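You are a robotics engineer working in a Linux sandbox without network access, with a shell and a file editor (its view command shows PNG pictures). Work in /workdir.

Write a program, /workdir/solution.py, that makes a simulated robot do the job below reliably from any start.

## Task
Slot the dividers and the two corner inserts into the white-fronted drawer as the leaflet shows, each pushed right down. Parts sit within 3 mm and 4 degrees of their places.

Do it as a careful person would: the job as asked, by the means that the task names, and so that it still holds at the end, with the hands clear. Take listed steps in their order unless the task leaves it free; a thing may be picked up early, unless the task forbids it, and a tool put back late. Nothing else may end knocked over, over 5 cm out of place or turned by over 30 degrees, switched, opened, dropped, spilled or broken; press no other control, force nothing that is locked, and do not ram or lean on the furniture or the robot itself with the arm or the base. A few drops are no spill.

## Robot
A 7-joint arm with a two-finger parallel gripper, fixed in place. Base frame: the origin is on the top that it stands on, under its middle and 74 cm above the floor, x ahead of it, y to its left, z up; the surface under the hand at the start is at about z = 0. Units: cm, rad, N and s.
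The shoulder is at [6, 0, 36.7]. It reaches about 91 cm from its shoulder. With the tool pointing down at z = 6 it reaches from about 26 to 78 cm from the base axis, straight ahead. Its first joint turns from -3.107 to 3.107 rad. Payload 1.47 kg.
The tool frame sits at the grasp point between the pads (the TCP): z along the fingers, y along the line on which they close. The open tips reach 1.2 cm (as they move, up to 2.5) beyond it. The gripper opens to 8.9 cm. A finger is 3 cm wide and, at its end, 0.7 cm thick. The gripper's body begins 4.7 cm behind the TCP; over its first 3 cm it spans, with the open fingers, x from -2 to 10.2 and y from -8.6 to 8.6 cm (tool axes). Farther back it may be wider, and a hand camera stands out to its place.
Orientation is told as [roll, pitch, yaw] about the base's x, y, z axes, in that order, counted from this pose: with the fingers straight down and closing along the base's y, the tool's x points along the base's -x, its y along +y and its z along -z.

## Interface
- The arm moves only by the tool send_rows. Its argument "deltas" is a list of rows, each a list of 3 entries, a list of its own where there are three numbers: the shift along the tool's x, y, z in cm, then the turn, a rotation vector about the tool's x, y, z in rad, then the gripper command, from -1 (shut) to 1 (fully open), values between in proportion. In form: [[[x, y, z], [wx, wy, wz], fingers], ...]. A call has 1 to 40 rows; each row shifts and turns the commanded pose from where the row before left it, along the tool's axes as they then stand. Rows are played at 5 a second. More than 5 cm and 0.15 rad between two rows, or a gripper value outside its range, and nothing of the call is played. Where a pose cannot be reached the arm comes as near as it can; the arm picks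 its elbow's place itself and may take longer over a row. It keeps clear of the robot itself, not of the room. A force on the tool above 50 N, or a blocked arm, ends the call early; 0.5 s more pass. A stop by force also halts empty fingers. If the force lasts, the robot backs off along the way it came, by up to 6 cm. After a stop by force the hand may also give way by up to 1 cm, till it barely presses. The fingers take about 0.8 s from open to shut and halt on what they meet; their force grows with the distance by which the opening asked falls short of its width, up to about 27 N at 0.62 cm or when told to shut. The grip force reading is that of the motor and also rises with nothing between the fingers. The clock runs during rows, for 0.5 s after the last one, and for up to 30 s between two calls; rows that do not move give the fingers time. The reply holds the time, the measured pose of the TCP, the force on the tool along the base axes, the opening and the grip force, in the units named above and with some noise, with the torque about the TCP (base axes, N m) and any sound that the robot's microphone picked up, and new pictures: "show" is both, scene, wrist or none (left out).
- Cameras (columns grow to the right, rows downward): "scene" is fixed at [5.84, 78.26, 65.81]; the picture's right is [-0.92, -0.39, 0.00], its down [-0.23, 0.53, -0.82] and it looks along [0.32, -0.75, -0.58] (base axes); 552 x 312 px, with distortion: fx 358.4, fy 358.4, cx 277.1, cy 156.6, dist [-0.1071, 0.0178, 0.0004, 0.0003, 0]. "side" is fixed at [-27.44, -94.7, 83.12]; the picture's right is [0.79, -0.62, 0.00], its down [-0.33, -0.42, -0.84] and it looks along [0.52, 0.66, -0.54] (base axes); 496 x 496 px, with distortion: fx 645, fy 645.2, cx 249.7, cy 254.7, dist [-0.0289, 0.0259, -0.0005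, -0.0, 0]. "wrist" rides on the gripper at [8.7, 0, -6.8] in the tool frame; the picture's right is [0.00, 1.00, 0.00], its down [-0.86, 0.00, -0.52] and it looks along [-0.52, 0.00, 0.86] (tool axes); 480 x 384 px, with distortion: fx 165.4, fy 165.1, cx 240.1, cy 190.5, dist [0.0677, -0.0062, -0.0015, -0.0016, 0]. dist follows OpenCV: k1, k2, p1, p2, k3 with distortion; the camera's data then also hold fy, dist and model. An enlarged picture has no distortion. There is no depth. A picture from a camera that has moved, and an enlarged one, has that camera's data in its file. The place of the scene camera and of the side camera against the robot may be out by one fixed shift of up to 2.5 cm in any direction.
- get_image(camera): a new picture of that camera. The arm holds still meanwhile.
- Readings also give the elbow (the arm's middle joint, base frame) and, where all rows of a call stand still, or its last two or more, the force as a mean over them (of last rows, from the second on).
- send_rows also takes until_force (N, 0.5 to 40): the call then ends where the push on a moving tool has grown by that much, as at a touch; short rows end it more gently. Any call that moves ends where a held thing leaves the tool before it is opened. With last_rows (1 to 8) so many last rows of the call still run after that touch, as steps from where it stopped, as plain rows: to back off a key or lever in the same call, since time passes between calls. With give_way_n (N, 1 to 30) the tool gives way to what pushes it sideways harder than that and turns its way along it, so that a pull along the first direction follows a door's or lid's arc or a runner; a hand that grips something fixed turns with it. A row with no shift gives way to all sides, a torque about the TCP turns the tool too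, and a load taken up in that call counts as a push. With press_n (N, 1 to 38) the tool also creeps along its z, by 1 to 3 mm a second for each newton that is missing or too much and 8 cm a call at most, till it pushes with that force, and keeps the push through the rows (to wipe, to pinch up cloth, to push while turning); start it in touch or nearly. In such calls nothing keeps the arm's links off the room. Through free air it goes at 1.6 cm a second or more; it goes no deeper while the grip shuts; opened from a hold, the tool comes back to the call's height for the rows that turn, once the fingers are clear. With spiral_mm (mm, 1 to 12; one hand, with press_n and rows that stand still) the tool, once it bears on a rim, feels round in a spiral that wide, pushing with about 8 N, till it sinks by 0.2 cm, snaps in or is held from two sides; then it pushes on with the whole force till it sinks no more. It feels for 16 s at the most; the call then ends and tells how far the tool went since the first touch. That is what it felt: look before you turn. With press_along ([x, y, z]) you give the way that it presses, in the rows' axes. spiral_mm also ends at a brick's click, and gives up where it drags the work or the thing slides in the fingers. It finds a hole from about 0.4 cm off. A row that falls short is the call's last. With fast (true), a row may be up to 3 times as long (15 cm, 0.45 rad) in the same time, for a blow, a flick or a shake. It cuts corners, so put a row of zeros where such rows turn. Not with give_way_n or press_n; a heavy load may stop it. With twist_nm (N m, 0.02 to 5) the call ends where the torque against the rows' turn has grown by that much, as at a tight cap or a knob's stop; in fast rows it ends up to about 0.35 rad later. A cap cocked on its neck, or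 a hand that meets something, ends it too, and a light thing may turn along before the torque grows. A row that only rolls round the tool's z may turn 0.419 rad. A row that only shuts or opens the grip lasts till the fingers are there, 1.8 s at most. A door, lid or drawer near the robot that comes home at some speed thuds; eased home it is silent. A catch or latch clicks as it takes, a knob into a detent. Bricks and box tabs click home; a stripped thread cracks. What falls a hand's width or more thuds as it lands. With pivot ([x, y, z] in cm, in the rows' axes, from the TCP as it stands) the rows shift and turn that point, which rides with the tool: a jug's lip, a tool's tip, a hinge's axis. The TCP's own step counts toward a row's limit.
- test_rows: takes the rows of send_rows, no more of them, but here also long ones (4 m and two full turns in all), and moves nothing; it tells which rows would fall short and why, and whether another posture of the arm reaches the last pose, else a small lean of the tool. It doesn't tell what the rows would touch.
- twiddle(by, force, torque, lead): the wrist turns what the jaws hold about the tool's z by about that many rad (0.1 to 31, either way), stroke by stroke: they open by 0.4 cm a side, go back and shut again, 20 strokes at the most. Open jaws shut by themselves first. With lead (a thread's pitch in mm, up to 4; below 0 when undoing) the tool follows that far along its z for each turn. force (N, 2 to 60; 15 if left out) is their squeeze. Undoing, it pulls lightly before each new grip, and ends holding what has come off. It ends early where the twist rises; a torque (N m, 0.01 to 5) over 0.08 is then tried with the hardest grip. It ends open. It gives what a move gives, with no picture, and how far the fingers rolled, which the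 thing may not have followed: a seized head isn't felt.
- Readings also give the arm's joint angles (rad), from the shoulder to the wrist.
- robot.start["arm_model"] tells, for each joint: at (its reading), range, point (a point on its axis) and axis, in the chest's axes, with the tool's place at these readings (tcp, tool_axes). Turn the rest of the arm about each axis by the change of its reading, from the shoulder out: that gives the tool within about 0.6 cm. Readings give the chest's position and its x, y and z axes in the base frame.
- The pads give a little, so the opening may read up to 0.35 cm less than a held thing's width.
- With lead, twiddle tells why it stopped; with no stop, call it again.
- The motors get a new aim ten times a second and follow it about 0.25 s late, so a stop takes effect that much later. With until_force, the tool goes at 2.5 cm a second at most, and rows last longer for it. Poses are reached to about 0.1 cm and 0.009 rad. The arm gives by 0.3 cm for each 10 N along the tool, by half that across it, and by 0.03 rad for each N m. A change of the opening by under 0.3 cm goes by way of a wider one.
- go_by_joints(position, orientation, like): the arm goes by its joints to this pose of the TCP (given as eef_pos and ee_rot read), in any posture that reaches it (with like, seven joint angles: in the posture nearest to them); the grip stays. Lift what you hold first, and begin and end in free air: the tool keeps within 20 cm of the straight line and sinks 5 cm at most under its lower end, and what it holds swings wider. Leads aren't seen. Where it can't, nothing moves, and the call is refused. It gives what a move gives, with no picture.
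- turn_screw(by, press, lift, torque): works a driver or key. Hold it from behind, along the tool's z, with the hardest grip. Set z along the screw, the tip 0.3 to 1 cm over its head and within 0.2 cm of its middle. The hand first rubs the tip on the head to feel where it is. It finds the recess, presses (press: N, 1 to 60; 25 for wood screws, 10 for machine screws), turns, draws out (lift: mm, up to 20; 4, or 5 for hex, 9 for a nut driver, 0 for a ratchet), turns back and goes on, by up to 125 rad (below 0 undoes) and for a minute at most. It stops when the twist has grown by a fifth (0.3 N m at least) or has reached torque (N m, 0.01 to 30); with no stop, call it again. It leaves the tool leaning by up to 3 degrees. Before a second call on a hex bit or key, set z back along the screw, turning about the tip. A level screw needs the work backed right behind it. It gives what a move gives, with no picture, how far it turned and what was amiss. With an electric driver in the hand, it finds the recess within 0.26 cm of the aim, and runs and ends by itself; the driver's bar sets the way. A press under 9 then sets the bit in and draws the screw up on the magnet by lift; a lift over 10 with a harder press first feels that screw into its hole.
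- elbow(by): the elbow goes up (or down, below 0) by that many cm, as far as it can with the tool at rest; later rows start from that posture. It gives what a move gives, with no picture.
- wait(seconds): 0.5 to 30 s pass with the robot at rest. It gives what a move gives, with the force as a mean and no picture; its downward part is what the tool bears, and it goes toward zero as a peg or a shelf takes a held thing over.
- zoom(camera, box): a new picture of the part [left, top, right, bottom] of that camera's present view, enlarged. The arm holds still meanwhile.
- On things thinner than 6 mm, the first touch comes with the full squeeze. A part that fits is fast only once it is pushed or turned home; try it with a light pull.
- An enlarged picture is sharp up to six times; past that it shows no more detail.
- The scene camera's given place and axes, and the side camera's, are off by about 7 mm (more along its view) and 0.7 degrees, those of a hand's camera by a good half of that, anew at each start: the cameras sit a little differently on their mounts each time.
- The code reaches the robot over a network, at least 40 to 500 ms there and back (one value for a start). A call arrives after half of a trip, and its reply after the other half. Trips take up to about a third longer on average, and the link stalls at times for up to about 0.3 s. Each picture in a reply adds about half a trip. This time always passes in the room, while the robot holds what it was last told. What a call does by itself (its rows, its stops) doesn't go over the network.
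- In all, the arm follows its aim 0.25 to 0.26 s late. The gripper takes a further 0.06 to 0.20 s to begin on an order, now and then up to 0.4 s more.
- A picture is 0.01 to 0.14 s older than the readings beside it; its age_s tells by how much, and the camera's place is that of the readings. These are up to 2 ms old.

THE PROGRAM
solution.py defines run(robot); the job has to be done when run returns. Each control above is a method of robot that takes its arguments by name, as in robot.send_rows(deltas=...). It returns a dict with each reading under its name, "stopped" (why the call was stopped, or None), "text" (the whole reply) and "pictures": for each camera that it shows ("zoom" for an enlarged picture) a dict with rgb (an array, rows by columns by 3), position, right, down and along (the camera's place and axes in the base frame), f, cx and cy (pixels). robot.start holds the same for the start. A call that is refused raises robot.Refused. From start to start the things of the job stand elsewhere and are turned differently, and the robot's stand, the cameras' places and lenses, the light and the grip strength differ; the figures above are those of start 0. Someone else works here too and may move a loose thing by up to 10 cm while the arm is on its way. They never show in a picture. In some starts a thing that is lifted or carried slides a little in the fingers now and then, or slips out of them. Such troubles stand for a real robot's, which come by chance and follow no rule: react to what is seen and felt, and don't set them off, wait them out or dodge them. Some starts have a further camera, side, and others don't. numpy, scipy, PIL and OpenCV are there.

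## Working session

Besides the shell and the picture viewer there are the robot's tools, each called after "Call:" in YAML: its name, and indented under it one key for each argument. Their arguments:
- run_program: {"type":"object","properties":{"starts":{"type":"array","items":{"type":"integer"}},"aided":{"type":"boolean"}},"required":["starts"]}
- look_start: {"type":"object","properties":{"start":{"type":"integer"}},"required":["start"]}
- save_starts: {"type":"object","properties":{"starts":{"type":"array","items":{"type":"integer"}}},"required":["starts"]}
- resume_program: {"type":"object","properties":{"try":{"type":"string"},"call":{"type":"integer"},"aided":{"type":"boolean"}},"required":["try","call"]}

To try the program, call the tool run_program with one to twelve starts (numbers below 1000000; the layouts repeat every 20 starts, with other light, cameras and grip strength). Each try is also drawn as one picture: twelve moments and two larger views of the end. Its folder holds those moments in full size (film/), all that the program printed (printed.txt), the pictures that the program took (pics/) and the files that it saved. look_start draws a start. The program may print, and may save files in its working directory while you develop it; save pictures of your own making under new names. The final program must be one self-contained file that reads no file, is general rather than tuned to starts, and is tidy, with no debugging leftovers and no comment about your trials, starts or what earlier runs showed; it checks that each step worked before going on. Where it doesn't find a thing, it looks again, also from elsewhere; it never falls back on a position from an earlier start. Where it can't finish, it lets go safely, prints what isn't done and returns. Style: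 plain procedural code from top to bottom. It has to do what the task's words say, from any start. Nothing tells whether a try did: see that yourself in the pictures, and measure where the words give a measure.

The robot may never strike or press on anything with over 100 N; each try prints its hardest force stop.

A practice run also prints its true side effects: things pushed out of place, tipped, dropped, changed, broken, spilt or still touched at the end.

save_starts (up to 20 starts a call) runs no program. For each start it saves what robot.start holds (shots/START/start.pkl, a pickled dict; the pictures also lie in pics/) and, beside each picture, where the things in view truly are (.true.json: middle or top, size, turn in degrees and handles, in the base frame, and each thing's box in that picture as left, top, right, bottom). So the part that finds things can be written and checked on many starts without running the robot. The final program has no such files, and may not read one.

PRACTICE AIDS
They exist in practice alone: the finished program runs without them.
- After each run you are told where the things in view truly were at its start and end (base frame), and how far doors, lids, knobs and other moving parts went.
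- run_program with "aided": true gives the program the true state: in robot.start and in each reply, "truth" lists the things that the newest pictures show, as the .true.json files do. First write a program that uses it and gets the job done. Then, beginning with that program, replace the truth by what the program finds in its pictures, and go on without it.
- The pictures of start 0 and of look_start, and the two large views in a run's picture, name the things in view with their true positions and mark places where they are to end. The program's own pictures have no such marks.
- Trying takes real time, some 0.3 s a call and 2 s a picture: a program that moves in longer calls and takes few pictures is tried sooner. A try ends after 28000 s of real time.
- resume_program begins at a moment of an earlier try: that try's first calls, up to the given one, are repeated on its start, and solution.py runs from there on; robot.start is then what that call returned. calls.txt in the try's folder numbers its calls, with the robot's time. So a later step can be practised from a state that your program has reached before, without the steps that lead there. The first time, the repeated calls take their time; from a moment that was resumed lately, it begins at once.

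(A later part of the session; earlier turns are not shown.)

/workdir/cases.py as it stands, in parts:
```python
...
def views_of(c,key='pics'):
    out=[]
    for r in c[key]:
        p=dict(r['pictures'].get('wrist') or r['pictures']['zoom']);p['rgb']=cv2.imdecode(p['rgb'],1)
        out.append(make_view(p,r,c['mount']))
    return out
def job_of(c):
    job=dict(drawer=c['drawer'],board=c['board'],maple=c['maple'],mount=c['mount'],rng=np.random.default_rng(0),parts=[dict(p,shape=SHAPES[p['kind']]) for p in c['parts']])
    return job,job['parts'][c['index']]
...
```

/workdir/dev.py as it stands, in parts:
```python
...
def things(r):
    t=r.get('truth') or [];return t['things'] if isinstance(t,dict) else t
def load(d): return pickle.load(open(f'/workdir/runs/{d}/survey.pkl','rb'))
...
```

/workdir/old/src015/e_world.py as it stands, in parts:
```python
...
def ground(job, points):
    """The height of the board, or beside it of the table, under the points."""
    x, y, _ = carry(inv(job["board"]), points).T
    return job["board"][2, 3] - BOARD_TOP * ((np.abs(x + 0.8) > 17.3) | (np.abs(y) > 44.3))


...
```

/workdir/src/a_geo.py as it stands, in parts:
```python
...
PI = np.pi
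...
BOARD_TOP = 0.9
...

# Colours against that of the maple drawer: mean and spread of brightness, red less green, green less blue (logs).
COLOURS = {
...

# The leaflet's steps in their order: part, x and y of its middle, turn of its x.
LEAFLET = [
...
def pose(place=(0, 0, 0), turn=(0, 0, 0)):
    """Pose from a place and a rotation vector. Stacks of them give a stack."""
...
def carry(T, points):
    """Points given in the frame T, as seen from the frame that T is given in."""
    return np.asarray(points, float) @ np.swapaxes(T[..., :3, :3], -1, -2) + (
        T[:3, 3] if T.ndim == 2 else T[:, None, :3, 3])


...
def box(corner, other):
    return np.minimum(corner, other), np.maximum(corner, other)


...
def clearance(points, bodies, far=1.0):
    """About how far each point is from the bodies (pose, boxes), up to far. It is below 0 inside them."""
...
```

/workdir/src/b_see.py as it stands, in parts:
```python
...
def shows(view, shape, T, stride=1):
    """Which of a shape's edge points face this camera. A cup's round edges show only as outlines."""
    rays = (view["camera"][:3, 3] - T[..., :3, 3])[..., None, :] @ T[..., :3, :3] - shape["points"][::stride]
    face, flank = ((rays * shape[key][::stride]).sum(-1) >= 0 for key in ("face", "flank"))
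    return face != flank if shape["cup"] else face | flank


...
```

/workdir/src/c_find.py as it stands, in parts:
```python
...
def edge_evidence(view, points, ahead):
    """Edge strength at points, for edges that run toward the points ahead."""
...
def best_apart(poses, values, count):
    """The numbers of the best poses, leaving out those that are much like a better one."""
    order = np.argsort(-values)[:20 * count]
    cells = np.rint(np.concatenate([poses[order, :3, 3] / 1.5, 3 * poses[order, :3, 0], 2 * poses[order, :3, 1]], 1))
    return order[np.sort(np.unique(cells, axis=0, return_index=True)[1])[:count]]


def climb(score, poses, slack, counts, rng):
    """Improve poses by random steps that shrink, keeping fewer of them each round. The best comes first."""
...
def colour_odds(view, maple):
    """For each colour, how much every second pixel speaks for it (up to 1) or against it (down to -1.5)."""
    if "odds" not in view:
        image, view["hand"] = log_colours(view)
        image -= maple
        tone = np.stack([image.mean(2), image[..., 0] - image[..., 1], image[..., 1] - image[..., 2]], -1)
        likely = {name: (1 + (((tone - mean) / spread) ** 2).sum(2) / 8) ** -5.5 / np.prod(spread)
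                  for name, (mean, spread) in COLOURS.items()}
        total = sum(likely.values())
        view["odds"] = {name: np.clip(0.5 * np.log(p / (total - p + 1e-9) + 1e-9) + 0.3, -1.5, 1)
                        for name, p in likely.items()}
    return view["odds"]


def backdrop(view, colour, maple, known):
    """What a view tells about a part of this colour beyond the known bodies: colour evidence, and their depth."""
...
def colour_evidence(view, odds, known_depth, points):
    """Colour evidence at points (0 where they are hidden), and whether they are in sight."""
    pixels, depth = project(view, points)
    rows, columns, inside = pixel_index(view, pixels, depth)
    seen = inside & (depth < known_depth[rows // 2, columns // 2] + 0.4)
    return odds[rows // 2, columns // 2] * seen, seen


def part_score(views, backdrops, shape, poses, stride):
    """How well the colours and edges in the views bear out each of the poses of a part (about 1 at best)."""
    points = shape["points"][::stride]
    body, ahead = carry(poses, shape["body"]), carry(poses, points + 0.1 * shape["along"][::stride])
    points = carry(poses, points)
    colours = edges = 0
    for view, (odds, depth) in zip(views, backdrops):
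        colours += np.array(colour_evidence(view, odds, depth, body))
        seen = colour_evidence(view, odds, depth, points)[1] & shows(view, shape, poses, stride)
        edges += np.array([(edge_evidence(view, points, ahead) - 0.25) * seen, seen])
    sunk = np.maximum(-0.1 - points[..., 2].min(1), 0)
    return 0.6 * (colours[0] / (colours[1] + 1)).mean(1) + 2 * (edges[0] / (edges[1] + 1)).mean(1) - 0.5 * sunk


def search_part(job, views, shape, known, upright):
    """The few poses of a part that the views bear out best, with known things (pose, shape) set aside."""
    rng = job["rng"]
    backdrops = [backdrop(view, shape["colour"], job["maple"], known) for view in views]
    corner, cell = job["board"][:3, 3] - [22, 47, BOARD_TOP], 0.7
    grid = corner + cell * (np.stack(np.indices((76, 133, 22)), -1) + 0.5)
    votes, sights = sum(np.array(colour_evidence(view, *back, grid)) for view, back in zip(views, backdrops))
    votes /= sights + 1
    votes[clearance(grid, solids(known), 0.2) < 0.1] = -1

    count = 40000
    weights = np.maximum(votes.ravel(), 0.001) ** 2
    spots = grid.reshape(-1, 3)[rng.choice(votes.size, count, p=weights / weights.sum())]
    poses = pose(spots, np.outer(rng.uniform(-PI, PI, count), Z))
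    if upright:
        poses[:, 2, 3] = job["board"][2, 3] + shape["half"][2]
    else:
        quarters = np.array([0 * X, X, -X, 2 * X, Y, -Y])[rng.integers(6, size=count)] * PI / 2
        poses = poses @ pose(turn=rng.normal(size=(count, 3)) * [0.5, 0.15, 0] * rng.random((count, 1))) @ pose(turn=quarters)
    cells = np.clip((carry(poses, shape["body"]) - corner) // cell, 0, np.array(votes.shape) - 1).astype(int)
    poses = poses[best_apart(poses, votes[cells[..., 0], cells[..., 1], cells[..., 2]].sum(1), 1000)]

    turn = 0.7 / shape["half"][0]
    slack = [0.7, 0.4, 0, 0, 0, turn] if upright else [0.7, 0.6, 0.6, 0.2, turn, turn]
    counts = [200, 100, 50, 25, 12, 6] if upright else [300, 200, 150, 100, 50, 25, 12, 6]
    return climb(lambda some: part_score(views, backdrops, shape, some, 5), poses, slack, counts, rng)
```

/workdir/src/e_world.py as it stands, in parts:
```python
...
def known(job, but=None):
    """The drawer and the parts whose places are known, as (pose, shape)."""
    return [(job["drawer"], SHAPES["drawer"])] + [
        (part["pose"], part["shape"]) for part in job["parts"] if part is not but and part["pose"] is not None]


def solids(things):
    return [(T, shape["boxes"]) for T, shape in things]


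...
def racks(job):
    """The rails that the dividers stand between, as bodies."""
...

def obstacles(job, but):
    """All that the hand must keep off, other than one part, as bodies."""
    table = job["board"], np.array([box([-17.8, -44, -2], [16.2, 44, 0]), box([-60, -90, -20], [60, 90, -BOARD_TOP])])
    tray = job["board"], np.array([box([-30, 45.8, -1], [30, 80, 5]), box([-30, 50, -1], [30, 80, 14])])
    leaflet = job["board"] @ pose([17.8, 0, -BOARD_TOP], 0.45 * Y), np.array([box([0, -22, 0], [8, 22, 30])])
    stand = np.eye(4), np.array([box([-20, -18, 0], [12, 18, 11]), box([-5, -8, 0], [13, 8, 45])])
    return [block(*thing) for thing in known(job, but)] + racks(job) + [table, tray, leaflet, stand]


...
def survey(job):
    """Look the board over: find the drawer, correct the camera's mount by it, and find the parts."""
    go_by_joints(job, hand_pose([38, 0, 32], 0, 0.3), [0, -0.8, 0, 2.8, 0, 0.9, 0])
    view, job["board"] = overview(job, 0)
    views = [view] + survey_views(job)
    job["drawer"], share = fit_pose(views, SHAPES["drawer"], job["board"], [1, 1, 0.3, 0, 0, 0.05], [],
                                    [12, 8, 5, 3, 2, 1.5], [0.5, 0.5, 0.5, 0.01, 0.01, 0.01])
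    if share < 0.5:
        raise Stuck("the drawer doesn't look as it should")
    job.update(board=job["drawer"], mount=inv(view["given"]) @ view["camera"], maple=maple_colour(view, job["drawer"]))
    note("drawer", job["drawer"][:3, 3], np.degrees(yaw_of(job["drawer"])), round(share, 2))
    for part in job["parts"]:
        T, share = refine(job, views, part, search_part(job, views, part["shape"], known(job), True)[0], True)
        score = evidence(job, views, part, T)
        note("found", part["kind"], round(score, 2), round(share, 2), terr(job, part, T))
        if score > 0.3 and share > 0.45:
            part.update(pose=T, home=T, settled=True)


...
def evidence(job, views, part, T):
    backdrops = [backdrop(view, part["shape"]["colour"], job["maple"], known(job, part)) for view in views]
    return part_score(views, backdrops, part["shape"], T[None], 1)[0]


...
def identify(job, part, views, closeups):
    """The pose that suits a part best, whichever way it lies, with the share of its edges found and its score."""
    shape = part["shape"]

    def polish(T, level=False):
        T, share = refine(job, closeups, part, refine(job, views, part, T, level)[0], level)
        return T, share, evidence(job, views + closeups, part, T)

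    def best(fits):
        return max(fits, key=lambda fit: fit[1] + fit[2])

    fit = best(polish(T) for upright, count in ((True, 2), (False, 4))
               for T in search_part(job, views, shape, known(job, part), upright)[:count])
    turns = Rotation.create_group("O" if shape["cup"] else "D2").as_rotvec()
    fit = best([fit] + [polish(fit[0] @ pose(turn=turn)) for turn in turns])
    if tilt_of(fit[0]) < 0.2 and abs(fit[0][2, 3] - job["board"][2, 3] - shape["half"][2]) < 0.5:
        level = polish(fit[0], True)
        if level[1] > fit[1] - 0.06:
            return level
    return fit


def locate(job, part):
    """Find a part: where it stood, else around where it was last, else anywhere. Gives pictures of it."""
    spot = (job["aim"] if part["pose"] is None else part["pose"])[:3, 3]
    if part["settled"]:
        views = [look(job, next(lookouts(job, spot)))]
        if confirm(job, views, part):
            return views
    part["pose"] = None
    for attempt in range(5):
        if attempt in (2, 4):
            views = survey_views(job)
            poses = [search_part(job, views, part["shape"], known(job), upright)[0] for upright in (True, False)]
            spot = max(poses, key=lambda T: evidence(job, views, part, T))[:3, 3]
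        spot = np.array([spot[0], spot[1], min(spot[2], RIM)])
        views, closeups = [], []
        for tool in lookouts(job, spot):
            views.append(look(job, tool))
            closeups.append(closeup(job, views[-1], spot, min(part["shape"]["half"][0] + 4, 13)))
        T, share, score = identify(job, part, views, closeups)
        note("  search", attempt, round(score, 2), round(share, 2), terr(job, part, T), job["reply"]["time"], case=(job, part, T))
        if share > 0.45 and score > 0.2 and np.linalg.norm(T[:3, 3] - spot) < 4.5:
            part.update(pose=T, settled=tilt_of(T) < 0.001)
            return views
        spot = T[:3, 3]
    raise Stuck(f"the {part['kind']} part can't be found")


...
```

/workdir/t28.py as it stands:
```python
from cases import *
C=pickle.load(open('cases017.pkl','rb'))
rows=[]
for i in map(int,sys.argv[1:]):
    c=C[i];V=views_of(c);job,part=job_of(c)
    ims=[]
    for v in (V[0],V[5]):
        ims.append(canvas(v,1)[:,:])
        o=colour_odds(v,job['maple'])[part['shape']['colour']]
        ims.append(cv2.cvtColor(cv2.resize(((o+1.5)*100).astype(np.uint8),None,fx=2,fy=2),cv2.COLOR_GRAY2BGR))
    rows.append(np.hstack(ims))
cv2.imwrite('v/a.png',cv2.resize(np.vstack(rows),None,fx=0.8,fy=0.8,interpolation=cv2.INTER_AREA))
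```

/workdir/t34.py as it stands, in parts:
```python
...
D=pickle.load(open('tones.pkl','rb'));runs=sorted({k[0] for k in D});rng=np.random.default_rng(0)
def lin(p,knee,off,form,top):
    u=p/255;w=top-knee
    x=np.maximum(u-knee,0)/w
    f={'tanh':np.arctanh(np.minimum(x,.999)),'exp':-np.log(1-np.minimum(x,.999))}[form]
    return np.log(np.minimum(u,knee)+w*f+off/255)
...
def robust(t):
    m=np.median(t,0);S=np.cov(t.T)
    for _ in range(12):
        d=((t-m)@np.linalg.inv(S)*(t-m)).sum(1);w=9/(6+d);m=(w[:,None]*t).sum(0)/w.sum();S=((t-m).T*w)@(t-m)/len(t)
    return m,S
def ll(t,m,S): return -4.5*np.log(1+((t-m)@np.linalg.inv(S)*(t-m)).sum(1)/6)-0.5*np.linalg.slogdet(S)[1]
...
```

```bash
cd /workdir && cat > t35.py <<'E'
from t34 import *
def tones(r,n,ref,*a):
    p=np.vstack([D[r,m][rng.integers(len(D[r,m]),size=600)] for m in (n,'F'+n) if (r,m) in D])
    l=lin(p,*a)-np.median(lin(D[r,ref],*a),0)
    return np.stack([l.mean(1),l[:,0]-l[:,1],l[:,1]-l[:,2]],1)
if __name__=='__main__':
  for a in [(0.99,16,'exp',9),(0.99,4,'exp',9)]+[(k,o,'tanh',top) for k in (0.5,0.6,0.7,0.8) for o in (2,12) for top in (1.01,1.03,1.06)]:
    T={n:np.vstack([tones(r,n,'board',*a) for r in runs]) for n in ('orange','walnut','board','maple','table','white')}
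    M={n:robust(t) for n,t in T.items()}
    print(a,[round(float(np.mean(ll(T[x],*M[x])<ll(T[x],*M[y]))+np.mean(ll(T[y],*M[y])<ll(T[y],*M[x]))),3) for x,y in (('orange','maple'),('orange','board'),('walnut','board'),('walnut','maple'),('white','maple'),('white','board'))])
E
python3 t35.py
```

```text
(0.99, 16, 'exp', 9) [0.092, 0.021, 0.049, 0.017, 0.064, 0.045]
(0.99, 4, 'exp', 9) [0.096, 0.02, 0.051, 0.019, 0.066, 0.043]
(0.5, 2, 'tanh', 1.01) [0.102, 0.015, 0.063, 0.02, 0.064, 0.045]
(0.5, 2, 'tanh', 1.03) [0.076, 0.013, 0.062, 0.022, 0.056, 0.046]
(0.5, 2, 'tanh', 1.06) [0.053, 0.013, 0.059, 0.02, 0.058, 0.04]
(0.5, 12, 'tanh', 1.01) [0.093, 0.015, 0.063, 0.018, 0.062, 0.043]
(0.5, 12, 'tanh', 1.03) [0.075, 0.014, 0.06, 0.025, 0.05, 0.044]
(0.5, 12, 'tanh', 1.06) [0.05, 0.013, 0.058, 0.02, 0.054, 0.042]
(0.6, 2, 'tanh', 1.01) [0.089, 0.015, 0.056, 0.031, 0.066, 0.047]
(0.6, 2, 'tanh', 1.03) [0.071, 0.014, 0.054, 0.027, 0.058, 0.042]
(0.6, 2, 'tanh', 1.06) [0.051, 0.013, 0.053, 0.017, 0.056, 0.039]
(0.6, 12, 'tanh', 1.01) [0.083, 0.015, 0.051, 0.037, 0.061, 0.039]
(0.6, 12, 'tanh', 1.03) [0.064, 0.012, 0.05, 0.028, 0.056, 0.037]
(0.6, 12, 'tanh', 1.06) [0.049, 0.014, 0.052, 0.02, 0.055, 0.042]
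(0.7, 2, 'tanh', 1.01) [0.079, 0.017, 0.045, 0.04, 0.062, 0.037]
(0.7, 2, 'tanh', 1.03) [0.068, 0.016, 0.053, 0.026, 0.062, 0.04]
(0.7, 2, 'tanh', 1.06) [0.056, 0.018, 0.048, 0.016, 0.067, 0.039]
(0.7, 12, 'tanh', 1.01) [0.073, 0.016, 0.047, 0.043, 0.059, 0.038]
(0.7, 12, 'tanh', 1.03) [0.06, 0.019, 0.053, 0.024, 0.058, 0.042]
(0.7, 12, 'tanh', 1.06) [0.054, 0.018, 0.051, 0.018, 0.065, 0.037]
(0.8, 2, 'tanh', 1.01) [0.075, 0.021, 0.056, 0.033, 0.068, 0.042]
(0.8, 2, 'tanh', 1.03) [0.065, 0.025, 0.054, 0.018, 0.075, 0.047]
(0.8, 2, 'tanh', 1.06) [0.071, 0.023, 0.048, 0.014, 0.07, 0.045]
(0.8, 12, 'tanh', 1.01) [0.068, 0.021, 0.051, 0.032, 0.068, 0.039]
(0.8, 12, 'tanh', 1.03) [0.064, 0.021, 0.049, 0.018, 0.07, 0.041]
(0.8, 12, 'tanh', 1.06) [0.067, 0.022, 0.05, 0.017, 0.07, 0.044]
```

```bash
cd /workdir && cat > t36.py <<'E'
from t34 import *
A=np.array([[1/3,1/3,1/3],[1,0,-1],[1,-2,1]])
def tones(r,n):
    p=np.vstack([D[r,m][rng.integers(len(D[r,m]),size=k)] for m,k in ((n,600),('F'+n,1200)) if (r,m) in D])
    return (np.log(p+16)-D[r,'ref'][0])@A.T
T={n:np.vstack([tones(r,n) for r in runs]) for n in ('orange','walnut','white','teal','board','maple','table','rail','front')}
M={n:robust(t) for n,t in T.items()}
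for n,(m,S) in M.items():
    s=np.sqrt(np.diag(S));R=S/np.outer(s,s);print(n,m.round(3),s.round(3),R[[0,0,1],[1,2,2]].round(2))
for name,MM in (('full',M),('diag',{n:(m,np.diag(np.diag(S))) for n,(m,S) in M.items()})):
    print(name,[round(float(np.mean(ll(T[x],*MM[x])<ll(T[x],*MM[y]))+np.mean(ll(T[y],*MM[y])<ll(T[y],*MM[x]))),3) for x,y in (('orange','maple'),('orange','board'),('walnut','board'),('walnut','maple'),('white','maple'),('white','board'))])
for r in runs: print(r,np.exp(D[r,'ref'][0]).round()-16,*[np.median(tones(r,n),0).round(2) for n in('walnut','board','orange','white')])
E
python3 t36.py
```

```text
orange [-0.379  0.344  0.021] [0.242 0.09  0.036] [-0.5  -0.6  -0.02]
walnut [-0.813  0.075  0.151] [0.236 0.073 0.024] [-0.21 -0.11 -0.29]
white [-0.03  -0.281  0.088] [0.329 0.084 0.02 ] [-0.55  0.19 -0.46]
teal [-0.922 -0.733 -0.265] [0.295 0.158 0.121] [-0.39 -0.43  0.89]
board [-0.336  0.032  0.083] [0.179 0.039 0.016] [-0.11 -0.18 -0.05]
maple [-0.119  0.026  0.002] [0.243 0.085 0.025] [-0.72 -0.37 -0.05]
table [-0.099  0.005  0.022] [0.197 0.04  0.021] [-0.4  -0.66  0.13]
rail [-0.284  0.041  0.029] [0.29  0.055 0.025] [-0.54 -0.62  0.09]
front [ 0.191 -0.351  0.079] [0.155 0.041 0.016] [-0.47 -0.23 -0.12]
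full [0.063, 0.027, 0.059, 0.017, 0.057, 0.053]
diag [0.187, 0.027, 0.062, 0.017, 0.055, 0.048]
015_start21 [203. 175. 137.] [-0.93  0.04  0.15] [-0.32  0.02  0.08] [-0.35  0.42  0.01] [ 0.02 -0.23  0.07]
015_start22 [214. 181. 137.] [-1.07  0.08  0.15] [-0.39  0.03  0.09] [-0.53  0.42  0.02] [-0.13 -0.24  0.09]
015_start23 [217. 185. 148.] [-1.13  0.12  0.16] [-0.44  0.08  0.09] [-0.55  0.43  0.03] [-0.22 -0.2   0.09]
015_start24 [174. 160. 134.] [-1.03  0.07  0.13] [-0.42  0.01  0.08] [-0.54  0.35  0.03] [-0.1  -0.32  0.1 ]
015_start25 [188. 170. 136.] [-0.98  0.03  0.14] [-0.3   0.    0.07] [-0.36  0.35  0.01] [ 0.01 -0.31  0.08]
015_start26 [211. 182. 141.] [-0.93  0.06  0.15] [-0.35  0.02  0.09] [-0.47  0.36  0.03] [-0.04 -0.3   0.1 ]
015_start27 [175. 146. 106.] [-0.82  0.13  0.16] [-0.31  0.02  0.08] [-0.39  0.38  0.01] [-0.22 -0.27  0.07]
015_start28 [170. 144. 114.] [-0.85  0.01  0.14] [-0.32  0.01  0.07] [-0.38  0.39  0.01] [-0.1  -0.32  0.07]
015_start29 [230. 198. 154.] [-1.01  0.07  0.16] [-0.42  0.05  0.09] [-0.55  0.38  0.04] [-0.19 -0.16  0.07]
015_start30 [197. 167. 122.] [-0.91  0.06  0.16] [-0.19  0.02  0.09] [-0.43  0.34  0.06] [ 0.11 -0.35  0.1 ]
015_start31 [174. 148. 111.] [-0.97  0.04  0.15] [-0.33  0.05  0.07] [-0.49  0.37  0.02] [-0.1  -0.24  0.09]
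015_start32 [236. 195. 146.] [-1.04  0.13  0.16] [-0.38  0.09  0.09] [-0.46  0.44  0.02] [-0.03 -0.25  0.11]
017_start21 [203. 175. 136.] [-0.73  0.05  0.16] [-0.22  0.02  0.09] [-0.29  0.38  0.03] [ 0.28 -0.32  0.08]
017_start24 [174. 160. 133.] [-0.7   0.06  0.14] [-0.29  0.    0.08] [-0.5   0.29  0.05] [-0.07 -0.3   0.08]
017_start27 [174. 144. 105.] [-0.58  0.09  0.16] [-0.26  0.02  0.07] [ 0.02  0.25 -0.03] [ 0.34 -0.38  0.1 ]
017_start32 [236. 195. 146.] [-0.74  0.14  0.15] [-0.3   0.09  0.09] [-0.16  0.29  0.01] [-0.19 -0.24  0.1 ]
```

```bash
cd /workdir && cat >> t36.py <<'E'
for a,b in ((0.2,0),(0.25,0),(0.3,0),(0.2,.03),(0.25,.03),(0.3,.03),(0.25,.05)):
    B=np.array([[1,0,0],[a,1,0],[b,0,1]]);U={n:t@B.T for n,t in T.items()};MM={n:robust(t) for n,t in U.items()};MM={n:(m,np.diag(np.diag(S))) for n,(m,S) in MM.items()}
    print(a,b,[round(float(np.mean(ll(U[x],*MM[x])<ll(U[x],*MM[y]))+np.mean(ll(U[y],*MM[y])<ll(U[y],*MM[x]))),3) for x,y in (('orange','maple'),('orange','board'),('walnut','board'),('walnut','maple'),('white','maple'),('white','board'))])
    if (a,b)==(0.3,.03):
        print(B@A)
        for n,(m,S) in MM.items(): print(n,m.round(3),np.sqrt(np.diag(S)).round(3))
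E
python3 t36.py | tail -20
```

```text
017_start32 [236. 195. 146.] [-0.74  0.14  0.15] [-0.3   0.09  0.09] [-0.16  0.29  0.01] [-0.19 -0.24  0.1 ]
0.2 0 [0.099, 0.048, 0.09, 0.018, 0.052, 0.095]
0.25 0 [0.09, 0.065, 0.098, 0.02, 0.056, 0.116]
0.3 0 [0.082, 0.082, 0.102, 0.022, 0.068, 0.136]
0.2 0.03 [0.107, 0.046, 0.096, 0.018, 0.044, 0.099]
0.25 0.03 [0.102, 0.06, 0.104, 0.019, 0.045, 0.122]
0.3 0.03 [0.102, 0.073, 0.108, 0.02, 0.047, 0.14]
[[ 0.333  0.333  0.333]
 [ 1.1    0.1   -0.9  ]
 [ 1.01  -1.99   1.01 ]]
orange [-0.379  0.23   0.01 ] [0.242 0.083 0.033]
walnut [-0.813 -0.169  0.127] [0.236 0.091 0.024]
white [-0.03  -0.29   0.087] [0.329 0.087 0.024]
teal [-0.922 -1.01  -0.292] [0.295 0.148 0.117]
board [-0.336 -0.069  0.073] [0.179 0.063 0.016]
maple [-0.119 -0.009 -0.001] [0.243 0.06  0.023]
table [-0.099 -0.025  0.019] [0.197 0.057 0.018]
rail [-0.284 -0.044  0.02 ] [0.29  0.073 0.021]
front [ 0.191 -0.294  0.085] [0.155 0.045 0.015]
0.25 0.05 [0.114, 0.056, 0.119, 0.02, 0.04, 0.121]
```

```bash
cd /workdir && cp -r src old/src017 && python3 - <<'E'
import re
s=open('src/a_geo.py').read()
a=s.index('# Colours against');b=s.index("# The leaflet's steps")
s=s[:a]+'''# Brightness, warmth and redness, as sums of the logarithms of red, green and blue.
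TONES = np.array([[1 / 3, 1 / 3, 1 / 3], [1, 0, -1], [1, -2, 1]])

# Tones against those of the maple drawer: their means, their spreads, and how the warmth fades in brighter light.
COLOURS = {
    "orange": ((-0.38, 0.345, 0.02), (0.27, 0.078, 0.036), 0.19),
    "walnut": ((-0.83, 0.075, 0.15), (0.26, 0.073, 0.025), 0.06),
    "white": ((-0.03, -0.28, 0.088), (0.35, 0.07, 0.022), 0.14),
    "teal": ((-0.90, -0.73, -0.265), (0.35, 0.16, 0.12), 0.2),
    "board": ((-0.34, 0.03, 0.083), (0.19, 0.04, 0.017), 0.02),
    "maple": ((-0.13, 0.022, 0.01), (0.25, 0.055, 0.026), 0.22),
    "other": ((-0.70, -0.05, 0.05), (1.00, 0.30, 0.15), 0.0),
}

'''+s[b:]
open('src/a_geo.py','w').write(s)
s=open('src/c_find.py').read()
a=s.index('        image -= maple');b=s.index('        total = sum(likely')
s=s[:a]+'''        tones, likely = (image - maple) @ TONES.T, {}
        for name, (mean, spread, fade) in COLOURS.items():
            miss = tones - mean
            miss[..., 1] += fade * miss[..., 0]
            likely[name] = (1 + ((miss / spread) ** 2).sum(2) / 6) ** -4.5 / np.prod(spread)
'''+s[b:]
open('src/c_find.py','w').write(s)
E
python3 t28.py 21 27 2 67 102
```

```text
(no output)
```

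View /workdir/v/a.png

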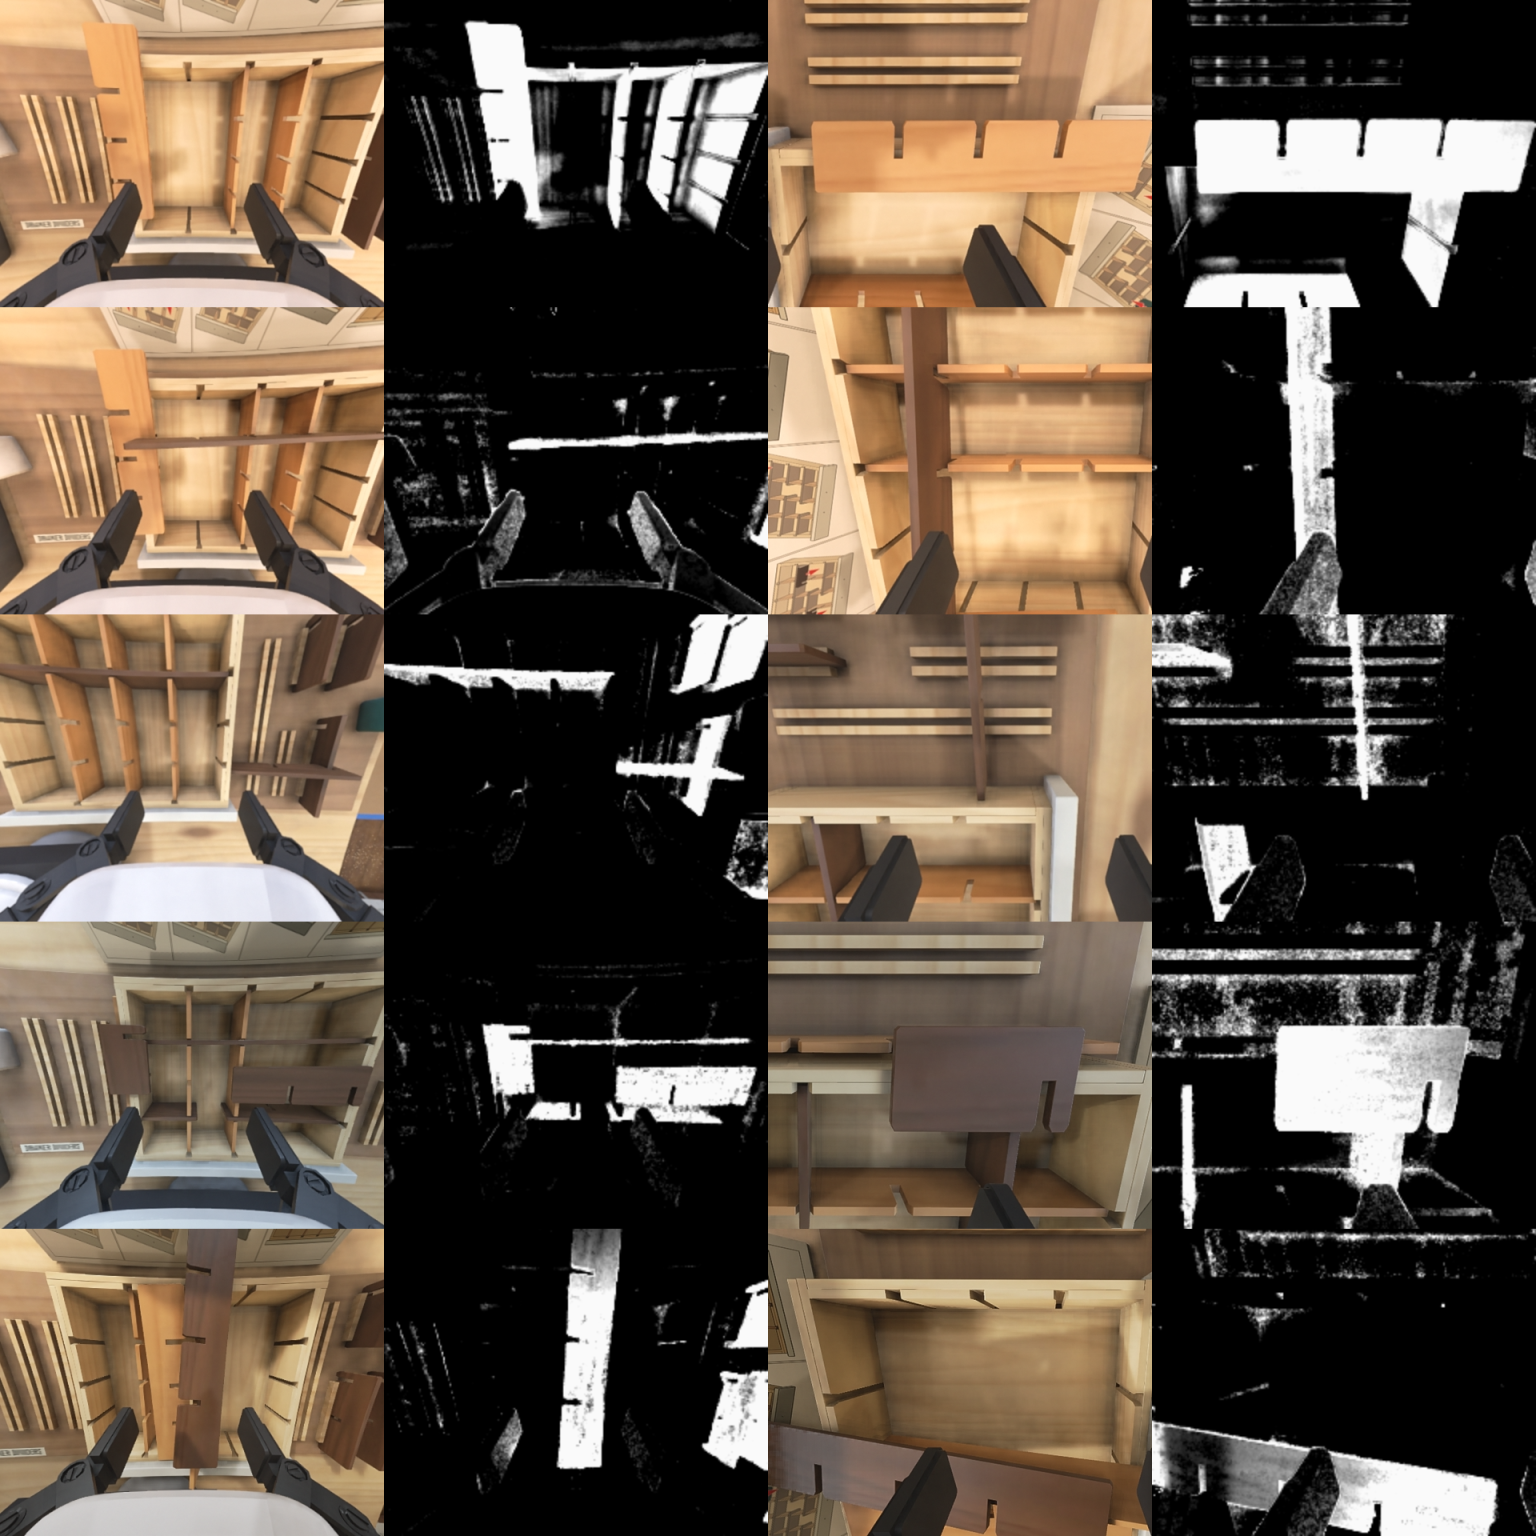

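```bash
cd /workdir && python3 - <<'E'
exec(open('t36.py').read().split("for n,(m,S) in M.items()")[0])
t=T['maple'];x=t[t[:,1]>0.14];print(len(x)/len(t),robust(x)[0],np.sqrt(np.diag(robust(x)[1])),np.corrcoef(x.T)[0,1])
E
python3 - <<'E'
s=open('/workdir/src/a_geo.py').read()
s=s.replace('''    "other": ((-0.70''','''    "maple in shade": ((-0.45, 0.19, -0.015), (0.22, 0.06, 0.028), 0.1),
    "other": ((-0.70''')
open('/workdir/src/a_geo.py','w').write(s)
s=open('/workdir/src/c_find.py').read()
a=s.index('def part_score');
s=s[:a]+'''def part_score(views, backdrops, shape, poses, stride):
    """How well the colours and edges in the views bear out each of the poses of a part (about 1 at best)."""
    points = shape["points"][::stride]
    body, ahead = carry(poses, shape["body"]), carry(poses, points + 0.1 * shape["along"][::stride])
    points = carry(poses, points)
    colours = edges = 0
    for view, (odds, depth) in zip(views, backdrops):
        colours += np.array(colour_evidence(view, odds, depth, body))
        seen = colour_evidence(view, odds, depth, points)[1] & shows(view, shape, poses, stride)
        edges += np.array([(edge_evidence(view, points, ahead) - 0.25) * seen, seen])
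    return 0.6 * (colours[0] / (colours[1] + 1)).mean(1) + 2 * (edges[0] / (edges[1] + 1)).mean(1)


def unrest(gaps):
    """How unlikely poses are, by the gaps between their points and all else: they float, or they cut into things."""
    return 0.15 * np.maximum(gaps.min(1) - 0.7, 0) + 2 * (gaps < -0.2).mean(1)


def search_part(job, views, part, upright):
    """The few poses of a part that the views bear out best, with the known things set aside."""
    rng, shape = job["rng"], part["shape"]
    backdrops = [backdrop(view, shape["colour"], job["maple"], known(job, part)) for view in views]
    corner, cell = job["board"][:3, 3] - [22, 47, BOARD_TOP + 0.7], 0.7
    grid = corner + cell * (np.stack(np.indices((66, 133, 24)), -1) + 0.5)
    votes, sights = sum(np.array(colour_evidence(view, *back, grid)) for view, back in zip(views, backdrops))
    gaps = clearance(grid, solids(known(job, part)) + racks(job) + [ground(job)], 3.0)
    votes = np.where(gaps < 0, -1, votes / (sights + 1))

    def cells(poses, points):
        index = np.clip((carry(poses, points) - corner) // cell, 0, np.array(votes.shape) - 1).astype(int)
        return index[..., 0], index[..., 1], index[..., 2]

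    def rough_score(poses):
        index = cells(poses, shape["body"])
        return 0.6 * votes[index].mean(1) - unrest(gaps[index] - 0.6 * (gaps[index] > 0))

    def score(poses):
        return part_score(views, backdrops, shape, poses, 5) - unrest(gaps[cells(poses, shape["points"][::3])])

    count = 40000 if upright else 120000
    weights = np.maximum(votes.ravel(), 0.001) ** 2
    spots = grid.reshape(-1, 3)[rng.choice(votes.size, count, p=weights / weights.sum())]
    poses = pose(spots, np.outer(rng.uniform(-PI, PI, count), Z))
    if upright:
        poses[:, 2, 3] = job["board"][2, 3] + shape["half"][2]
    else:
        quarters = np.array([0 * X, X, -X, 2 * X, Y, -Y])[rng.integers(6, size=count)] * PI / 2
        poses = poses @ pose(turn=rng.normal(size=(count, 3)) * [0.6, 0.3, 0] * rng.random((count, 1))) @ pose(turn=quarters)
    poses = poses[best_apart(poses, np.concatenate([rough_score(some) for some in np.split(poses, 10)]), 1500)]

    turn = 0.7 / shape["half"][0]
    slack = [0.7, 0.4, 0, 0, 0, turn] if upright else [0.7, 0.6, 0.6, 0.2, turn, turn]
    counts = [200, 100, 50, 25, 12, 6] if upright else [500, 300, 200, 150, 100, 50, 25, 12, 6]
    return climb(score, poses, slack, counts, rng)
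'''
open('/workdir/src/c_find.py','w').write(s)
s=open('/workdir/src/e_world.py').read()
s=s.replace('''def obstacles(job, but):
    """All that the hand must keep off, other than one part, as bodies."""
    table = job["board"], np.array([box([-17.8, -44, -2], [16.2, 44, 0]), box([-60, -90, -20], [60, 90, -BOARD_TOP])])
''','''def ground(job):
    """The board and the table as a body."""
    return job["board"], np.array([box([-17.8, -44, -2], [16.2, 44, 0]), box([-60, -90, -20], [60, 90, -BOARD_TOP])])


def obstacles(job, but):
    """All that the hand must keep off, other than one part, as bodies."""
''').replace("[table, tray, leaflet, stand]","[ground(job), tray, leaflet, stand]")
s=s.replace('search_part(job, views, part["shape"], known(job), True)','search_part(job, views, part, True)')
s=s.replace('search_part(job, views, shape, known(job, part), upright)','search_part(job, views, part, upright)')
s=s.replace('search_part(job, views, part["shape"], known(job), upright)','search_part(job, views, part, upright)')
s=s.replace('''    return part_score(views, backdrops, part["shape"], T[None], 1)[0]''','''    gaps = clearance(carry(T, part["shape"]["points"]), solids(known(job, part)) + racks(job) + [ground(job)], 3.0)
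    return (part_score(views, backdrops, part["shape"], T[None], 1) - unrest(gaps[None]))[0]''')
open('/workdir/src/e_world.py','w').write(s)
E
cat > t37.py <<'E'
# identify on logged cases: t37.py name part/nparts
from cases import *
name=sys.argv[1];C=pickle.load(open(name+'.pkl','rb'));TT=pickle.load(open(name+'_true.pkl','rb'))
k,n=map(int,sys.argv[2].split('/'));only=list(map(int,sys.argv[3:]));seen={}
for i,c in enumerate(C):
    if not TT[i] or (only and i not in only): continue
    sp=np.mean([r['eef_pos'] for r in c['pics']],0);key=(c['run'],TT[i][0].tobytes())
    if not only and (np.linalg.norm(sp[:2]-TT[i][0][:2,3])>14 or key in seen or (name=='cases017' and 108<i<121)): continue
    seen[key]=1
    if len(seen)%n!=k: continue
    job,part=job_of(c);V=views_of(c);t0=time.time()
    T,share,score=identify(job,part,V[::2],V[1::2])
    tr=min(TT[i],key=lambda U:np.linalg.norm((U-T)[:3,3]));d=np.linalg.norm((tr-T)[:3,3]);a=np.degrees(np.arccos(min(1,tr[:3,2]@T[:3,2])))
    print('ok ' if d<0.45 and a<8 else 'BAD',i,part['kind'],'share %.2f score %.2f d %.1f a %d'%(share,score,d,a),'off %.0f'%np.linalg.norm(sp[:2]-tr[:2,3]),'t %.0f'%(time.time()-t0),flush=True)
E
export OMP_NUM_THREADS=1; (timeout 560 python3 t37.py cases017 0/2 > o1.txt 2>&1 & timeout 560 python3 t37.py cases017 1/2 > o2.txt 2>&1; wait); cat o1.txt o2.txt | sort -k2 -n | paste - - | column -t | cut -c1-200
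```

```text
0.15427083333333333 [-0.412  0.198 -0.019] [0.221 0.038 0.028] -0.1412195692722028bash: column: command not found
```

```bash
cd /workdir; cat o1.txt o2.txt | sort -k2 -n | paste - - | cut -c1-200
```

```text
ok  0 lengthwise share 0.61 score 0.94 d 0.1 a 0 off 6 t 22	ok  2 medium share 0.82 score 0.67 d 0.1 a 0 off 6 t 19
BAD 8 white share 0.43 score 0.83 d 1.1 a 7 off 10 t 30	ok  13 lengthwise share 0.74 score 0.96 d 0.0 a 0 off 3 t 19
ok  14 lengthwise share 0.81 score 0.90 d 0.0 a 0 off 2 t 19	ok  15 lengthwise share 0.67 score 0.96 d 0.0 a 0 off 2 t 15
ok  16 lengthwise share 0.81 score 0.91 d 0.1 a 0 off 2 t 19	ok  17 lengthwise share 0.82 score 1.06 d 0.0 a 0 off 10 t 19
ok  19 lengthwise share 0.79 score 1.11 d 0.0 a 0 off 2 t 17	ok  21 lengthwise share 0.80 score 0.86 d 0.0 a 0 off 2 t 19
ok  26 long share 0.82 score 0.94 d 0.0 a 0 off 3 t 18	ok  30 long share 0.81 score 0.99 d 0.0 a 0 off 2 t 20
ok  35 long share 0.81 score 0.95 d 0.0 a 0 off 2 t 20	ok  46 short share 0.61 score 1.04 d 0.0 a 0 off 6 t 12
ok  48 short share 0.65 score 0.96 d 0.0 a 0 off 3 t 11	ok  50 short share 0.60 score 1.08 d 0.0 a 0 off 2 t 16
ok  51 short share 0.58 score 0.92 d 0.0 a 0 off 3 t 13	ok  52 teal share 0.55 score 1.24 d 0.1 a 0 off 2 t 32
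ok  53 teal share 0.62 score 0.97 d 0.1 a 0 off 11 t 32	ok  55 white share 0.62 score 1.24 d 0.0 a 0 off 3 t 30
ok  56 lengthwise share 0.65 score 0.54 d 0.1 a 2 off 5 t 18	ok  58 medium share 0.75 score 0.75 d 0.1 a 0 off 9 t 15
ok  63 short share 0.66 score 0.91 d 0.0 a 0 off 3 t 13	BAD 64 short share 0.74 score 0.69 d 22.9 a 162 off 7 t 11
BAD 67 short share 0.00 score 0.67 d 19.6 a 88 off 2 t 13	ok  72 white share 0.55 score 0.81 d 0.1 a 3 off 10 t 33
ok  74 white share 0.48 score 1.21 d 0.0 a 0 off 3 t 35	ok  75 white share 0.60 score 1.20 d 0.0 a 0 off 3 t 38
BAD 76 white share 0.21 score 0.19 d 1.1 a 106 off 4 t 41	ok  78 white share 0.61 score 1.17 d 0.0 a 0 off 4 t 36
ok  79 white share 0.58 score 1.20 d 0.0 a 0 off 3 t 33	ok  80 white share 0.51 score 1.08 d 0.1 a 1 off 3 t 30
ok  83 white share 0.57 score 1.22 d 0.0 a 0 off 3 t 31	ok  84 white share 0.60 score 1.19 d 0.1 a 0 off 3 t 36
ok  86 white share 0.58 score 1.21 d 0.0 a 0 off 3 t 31	ok  89 lengthwise share 0.77 score 0.77 d 0.0 a 0 off 4 t 18
ok  95 lengthwise share 0.79 score 0.81 d 0.0 a 0 off 1 t 22	ok  96 lengthwise share 0.75 score 0.91 d 0.0 a 0 off 1 t 23
ok  97 lengthwise share 0.72 score 1.00 d 0.0 a 0 off 0 t 22	ok  98 lengthwise share 0.81 score 1.04 d 0.0 a 0 off 0 t 23
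ok  101 long share 0.70 score 0.92 d 0.0 a 0 off 2 t 22	ok  102 long share 0.83 score 0.84 d 0.0 a 0 off 9 t 23
ok  107 medium share 0.75 score 0.99 d 0.0 a 0 off 7 t 19	BAD 121 white share 0.40 score 0.92 d 0.3 a 179 off 11 t 38
```

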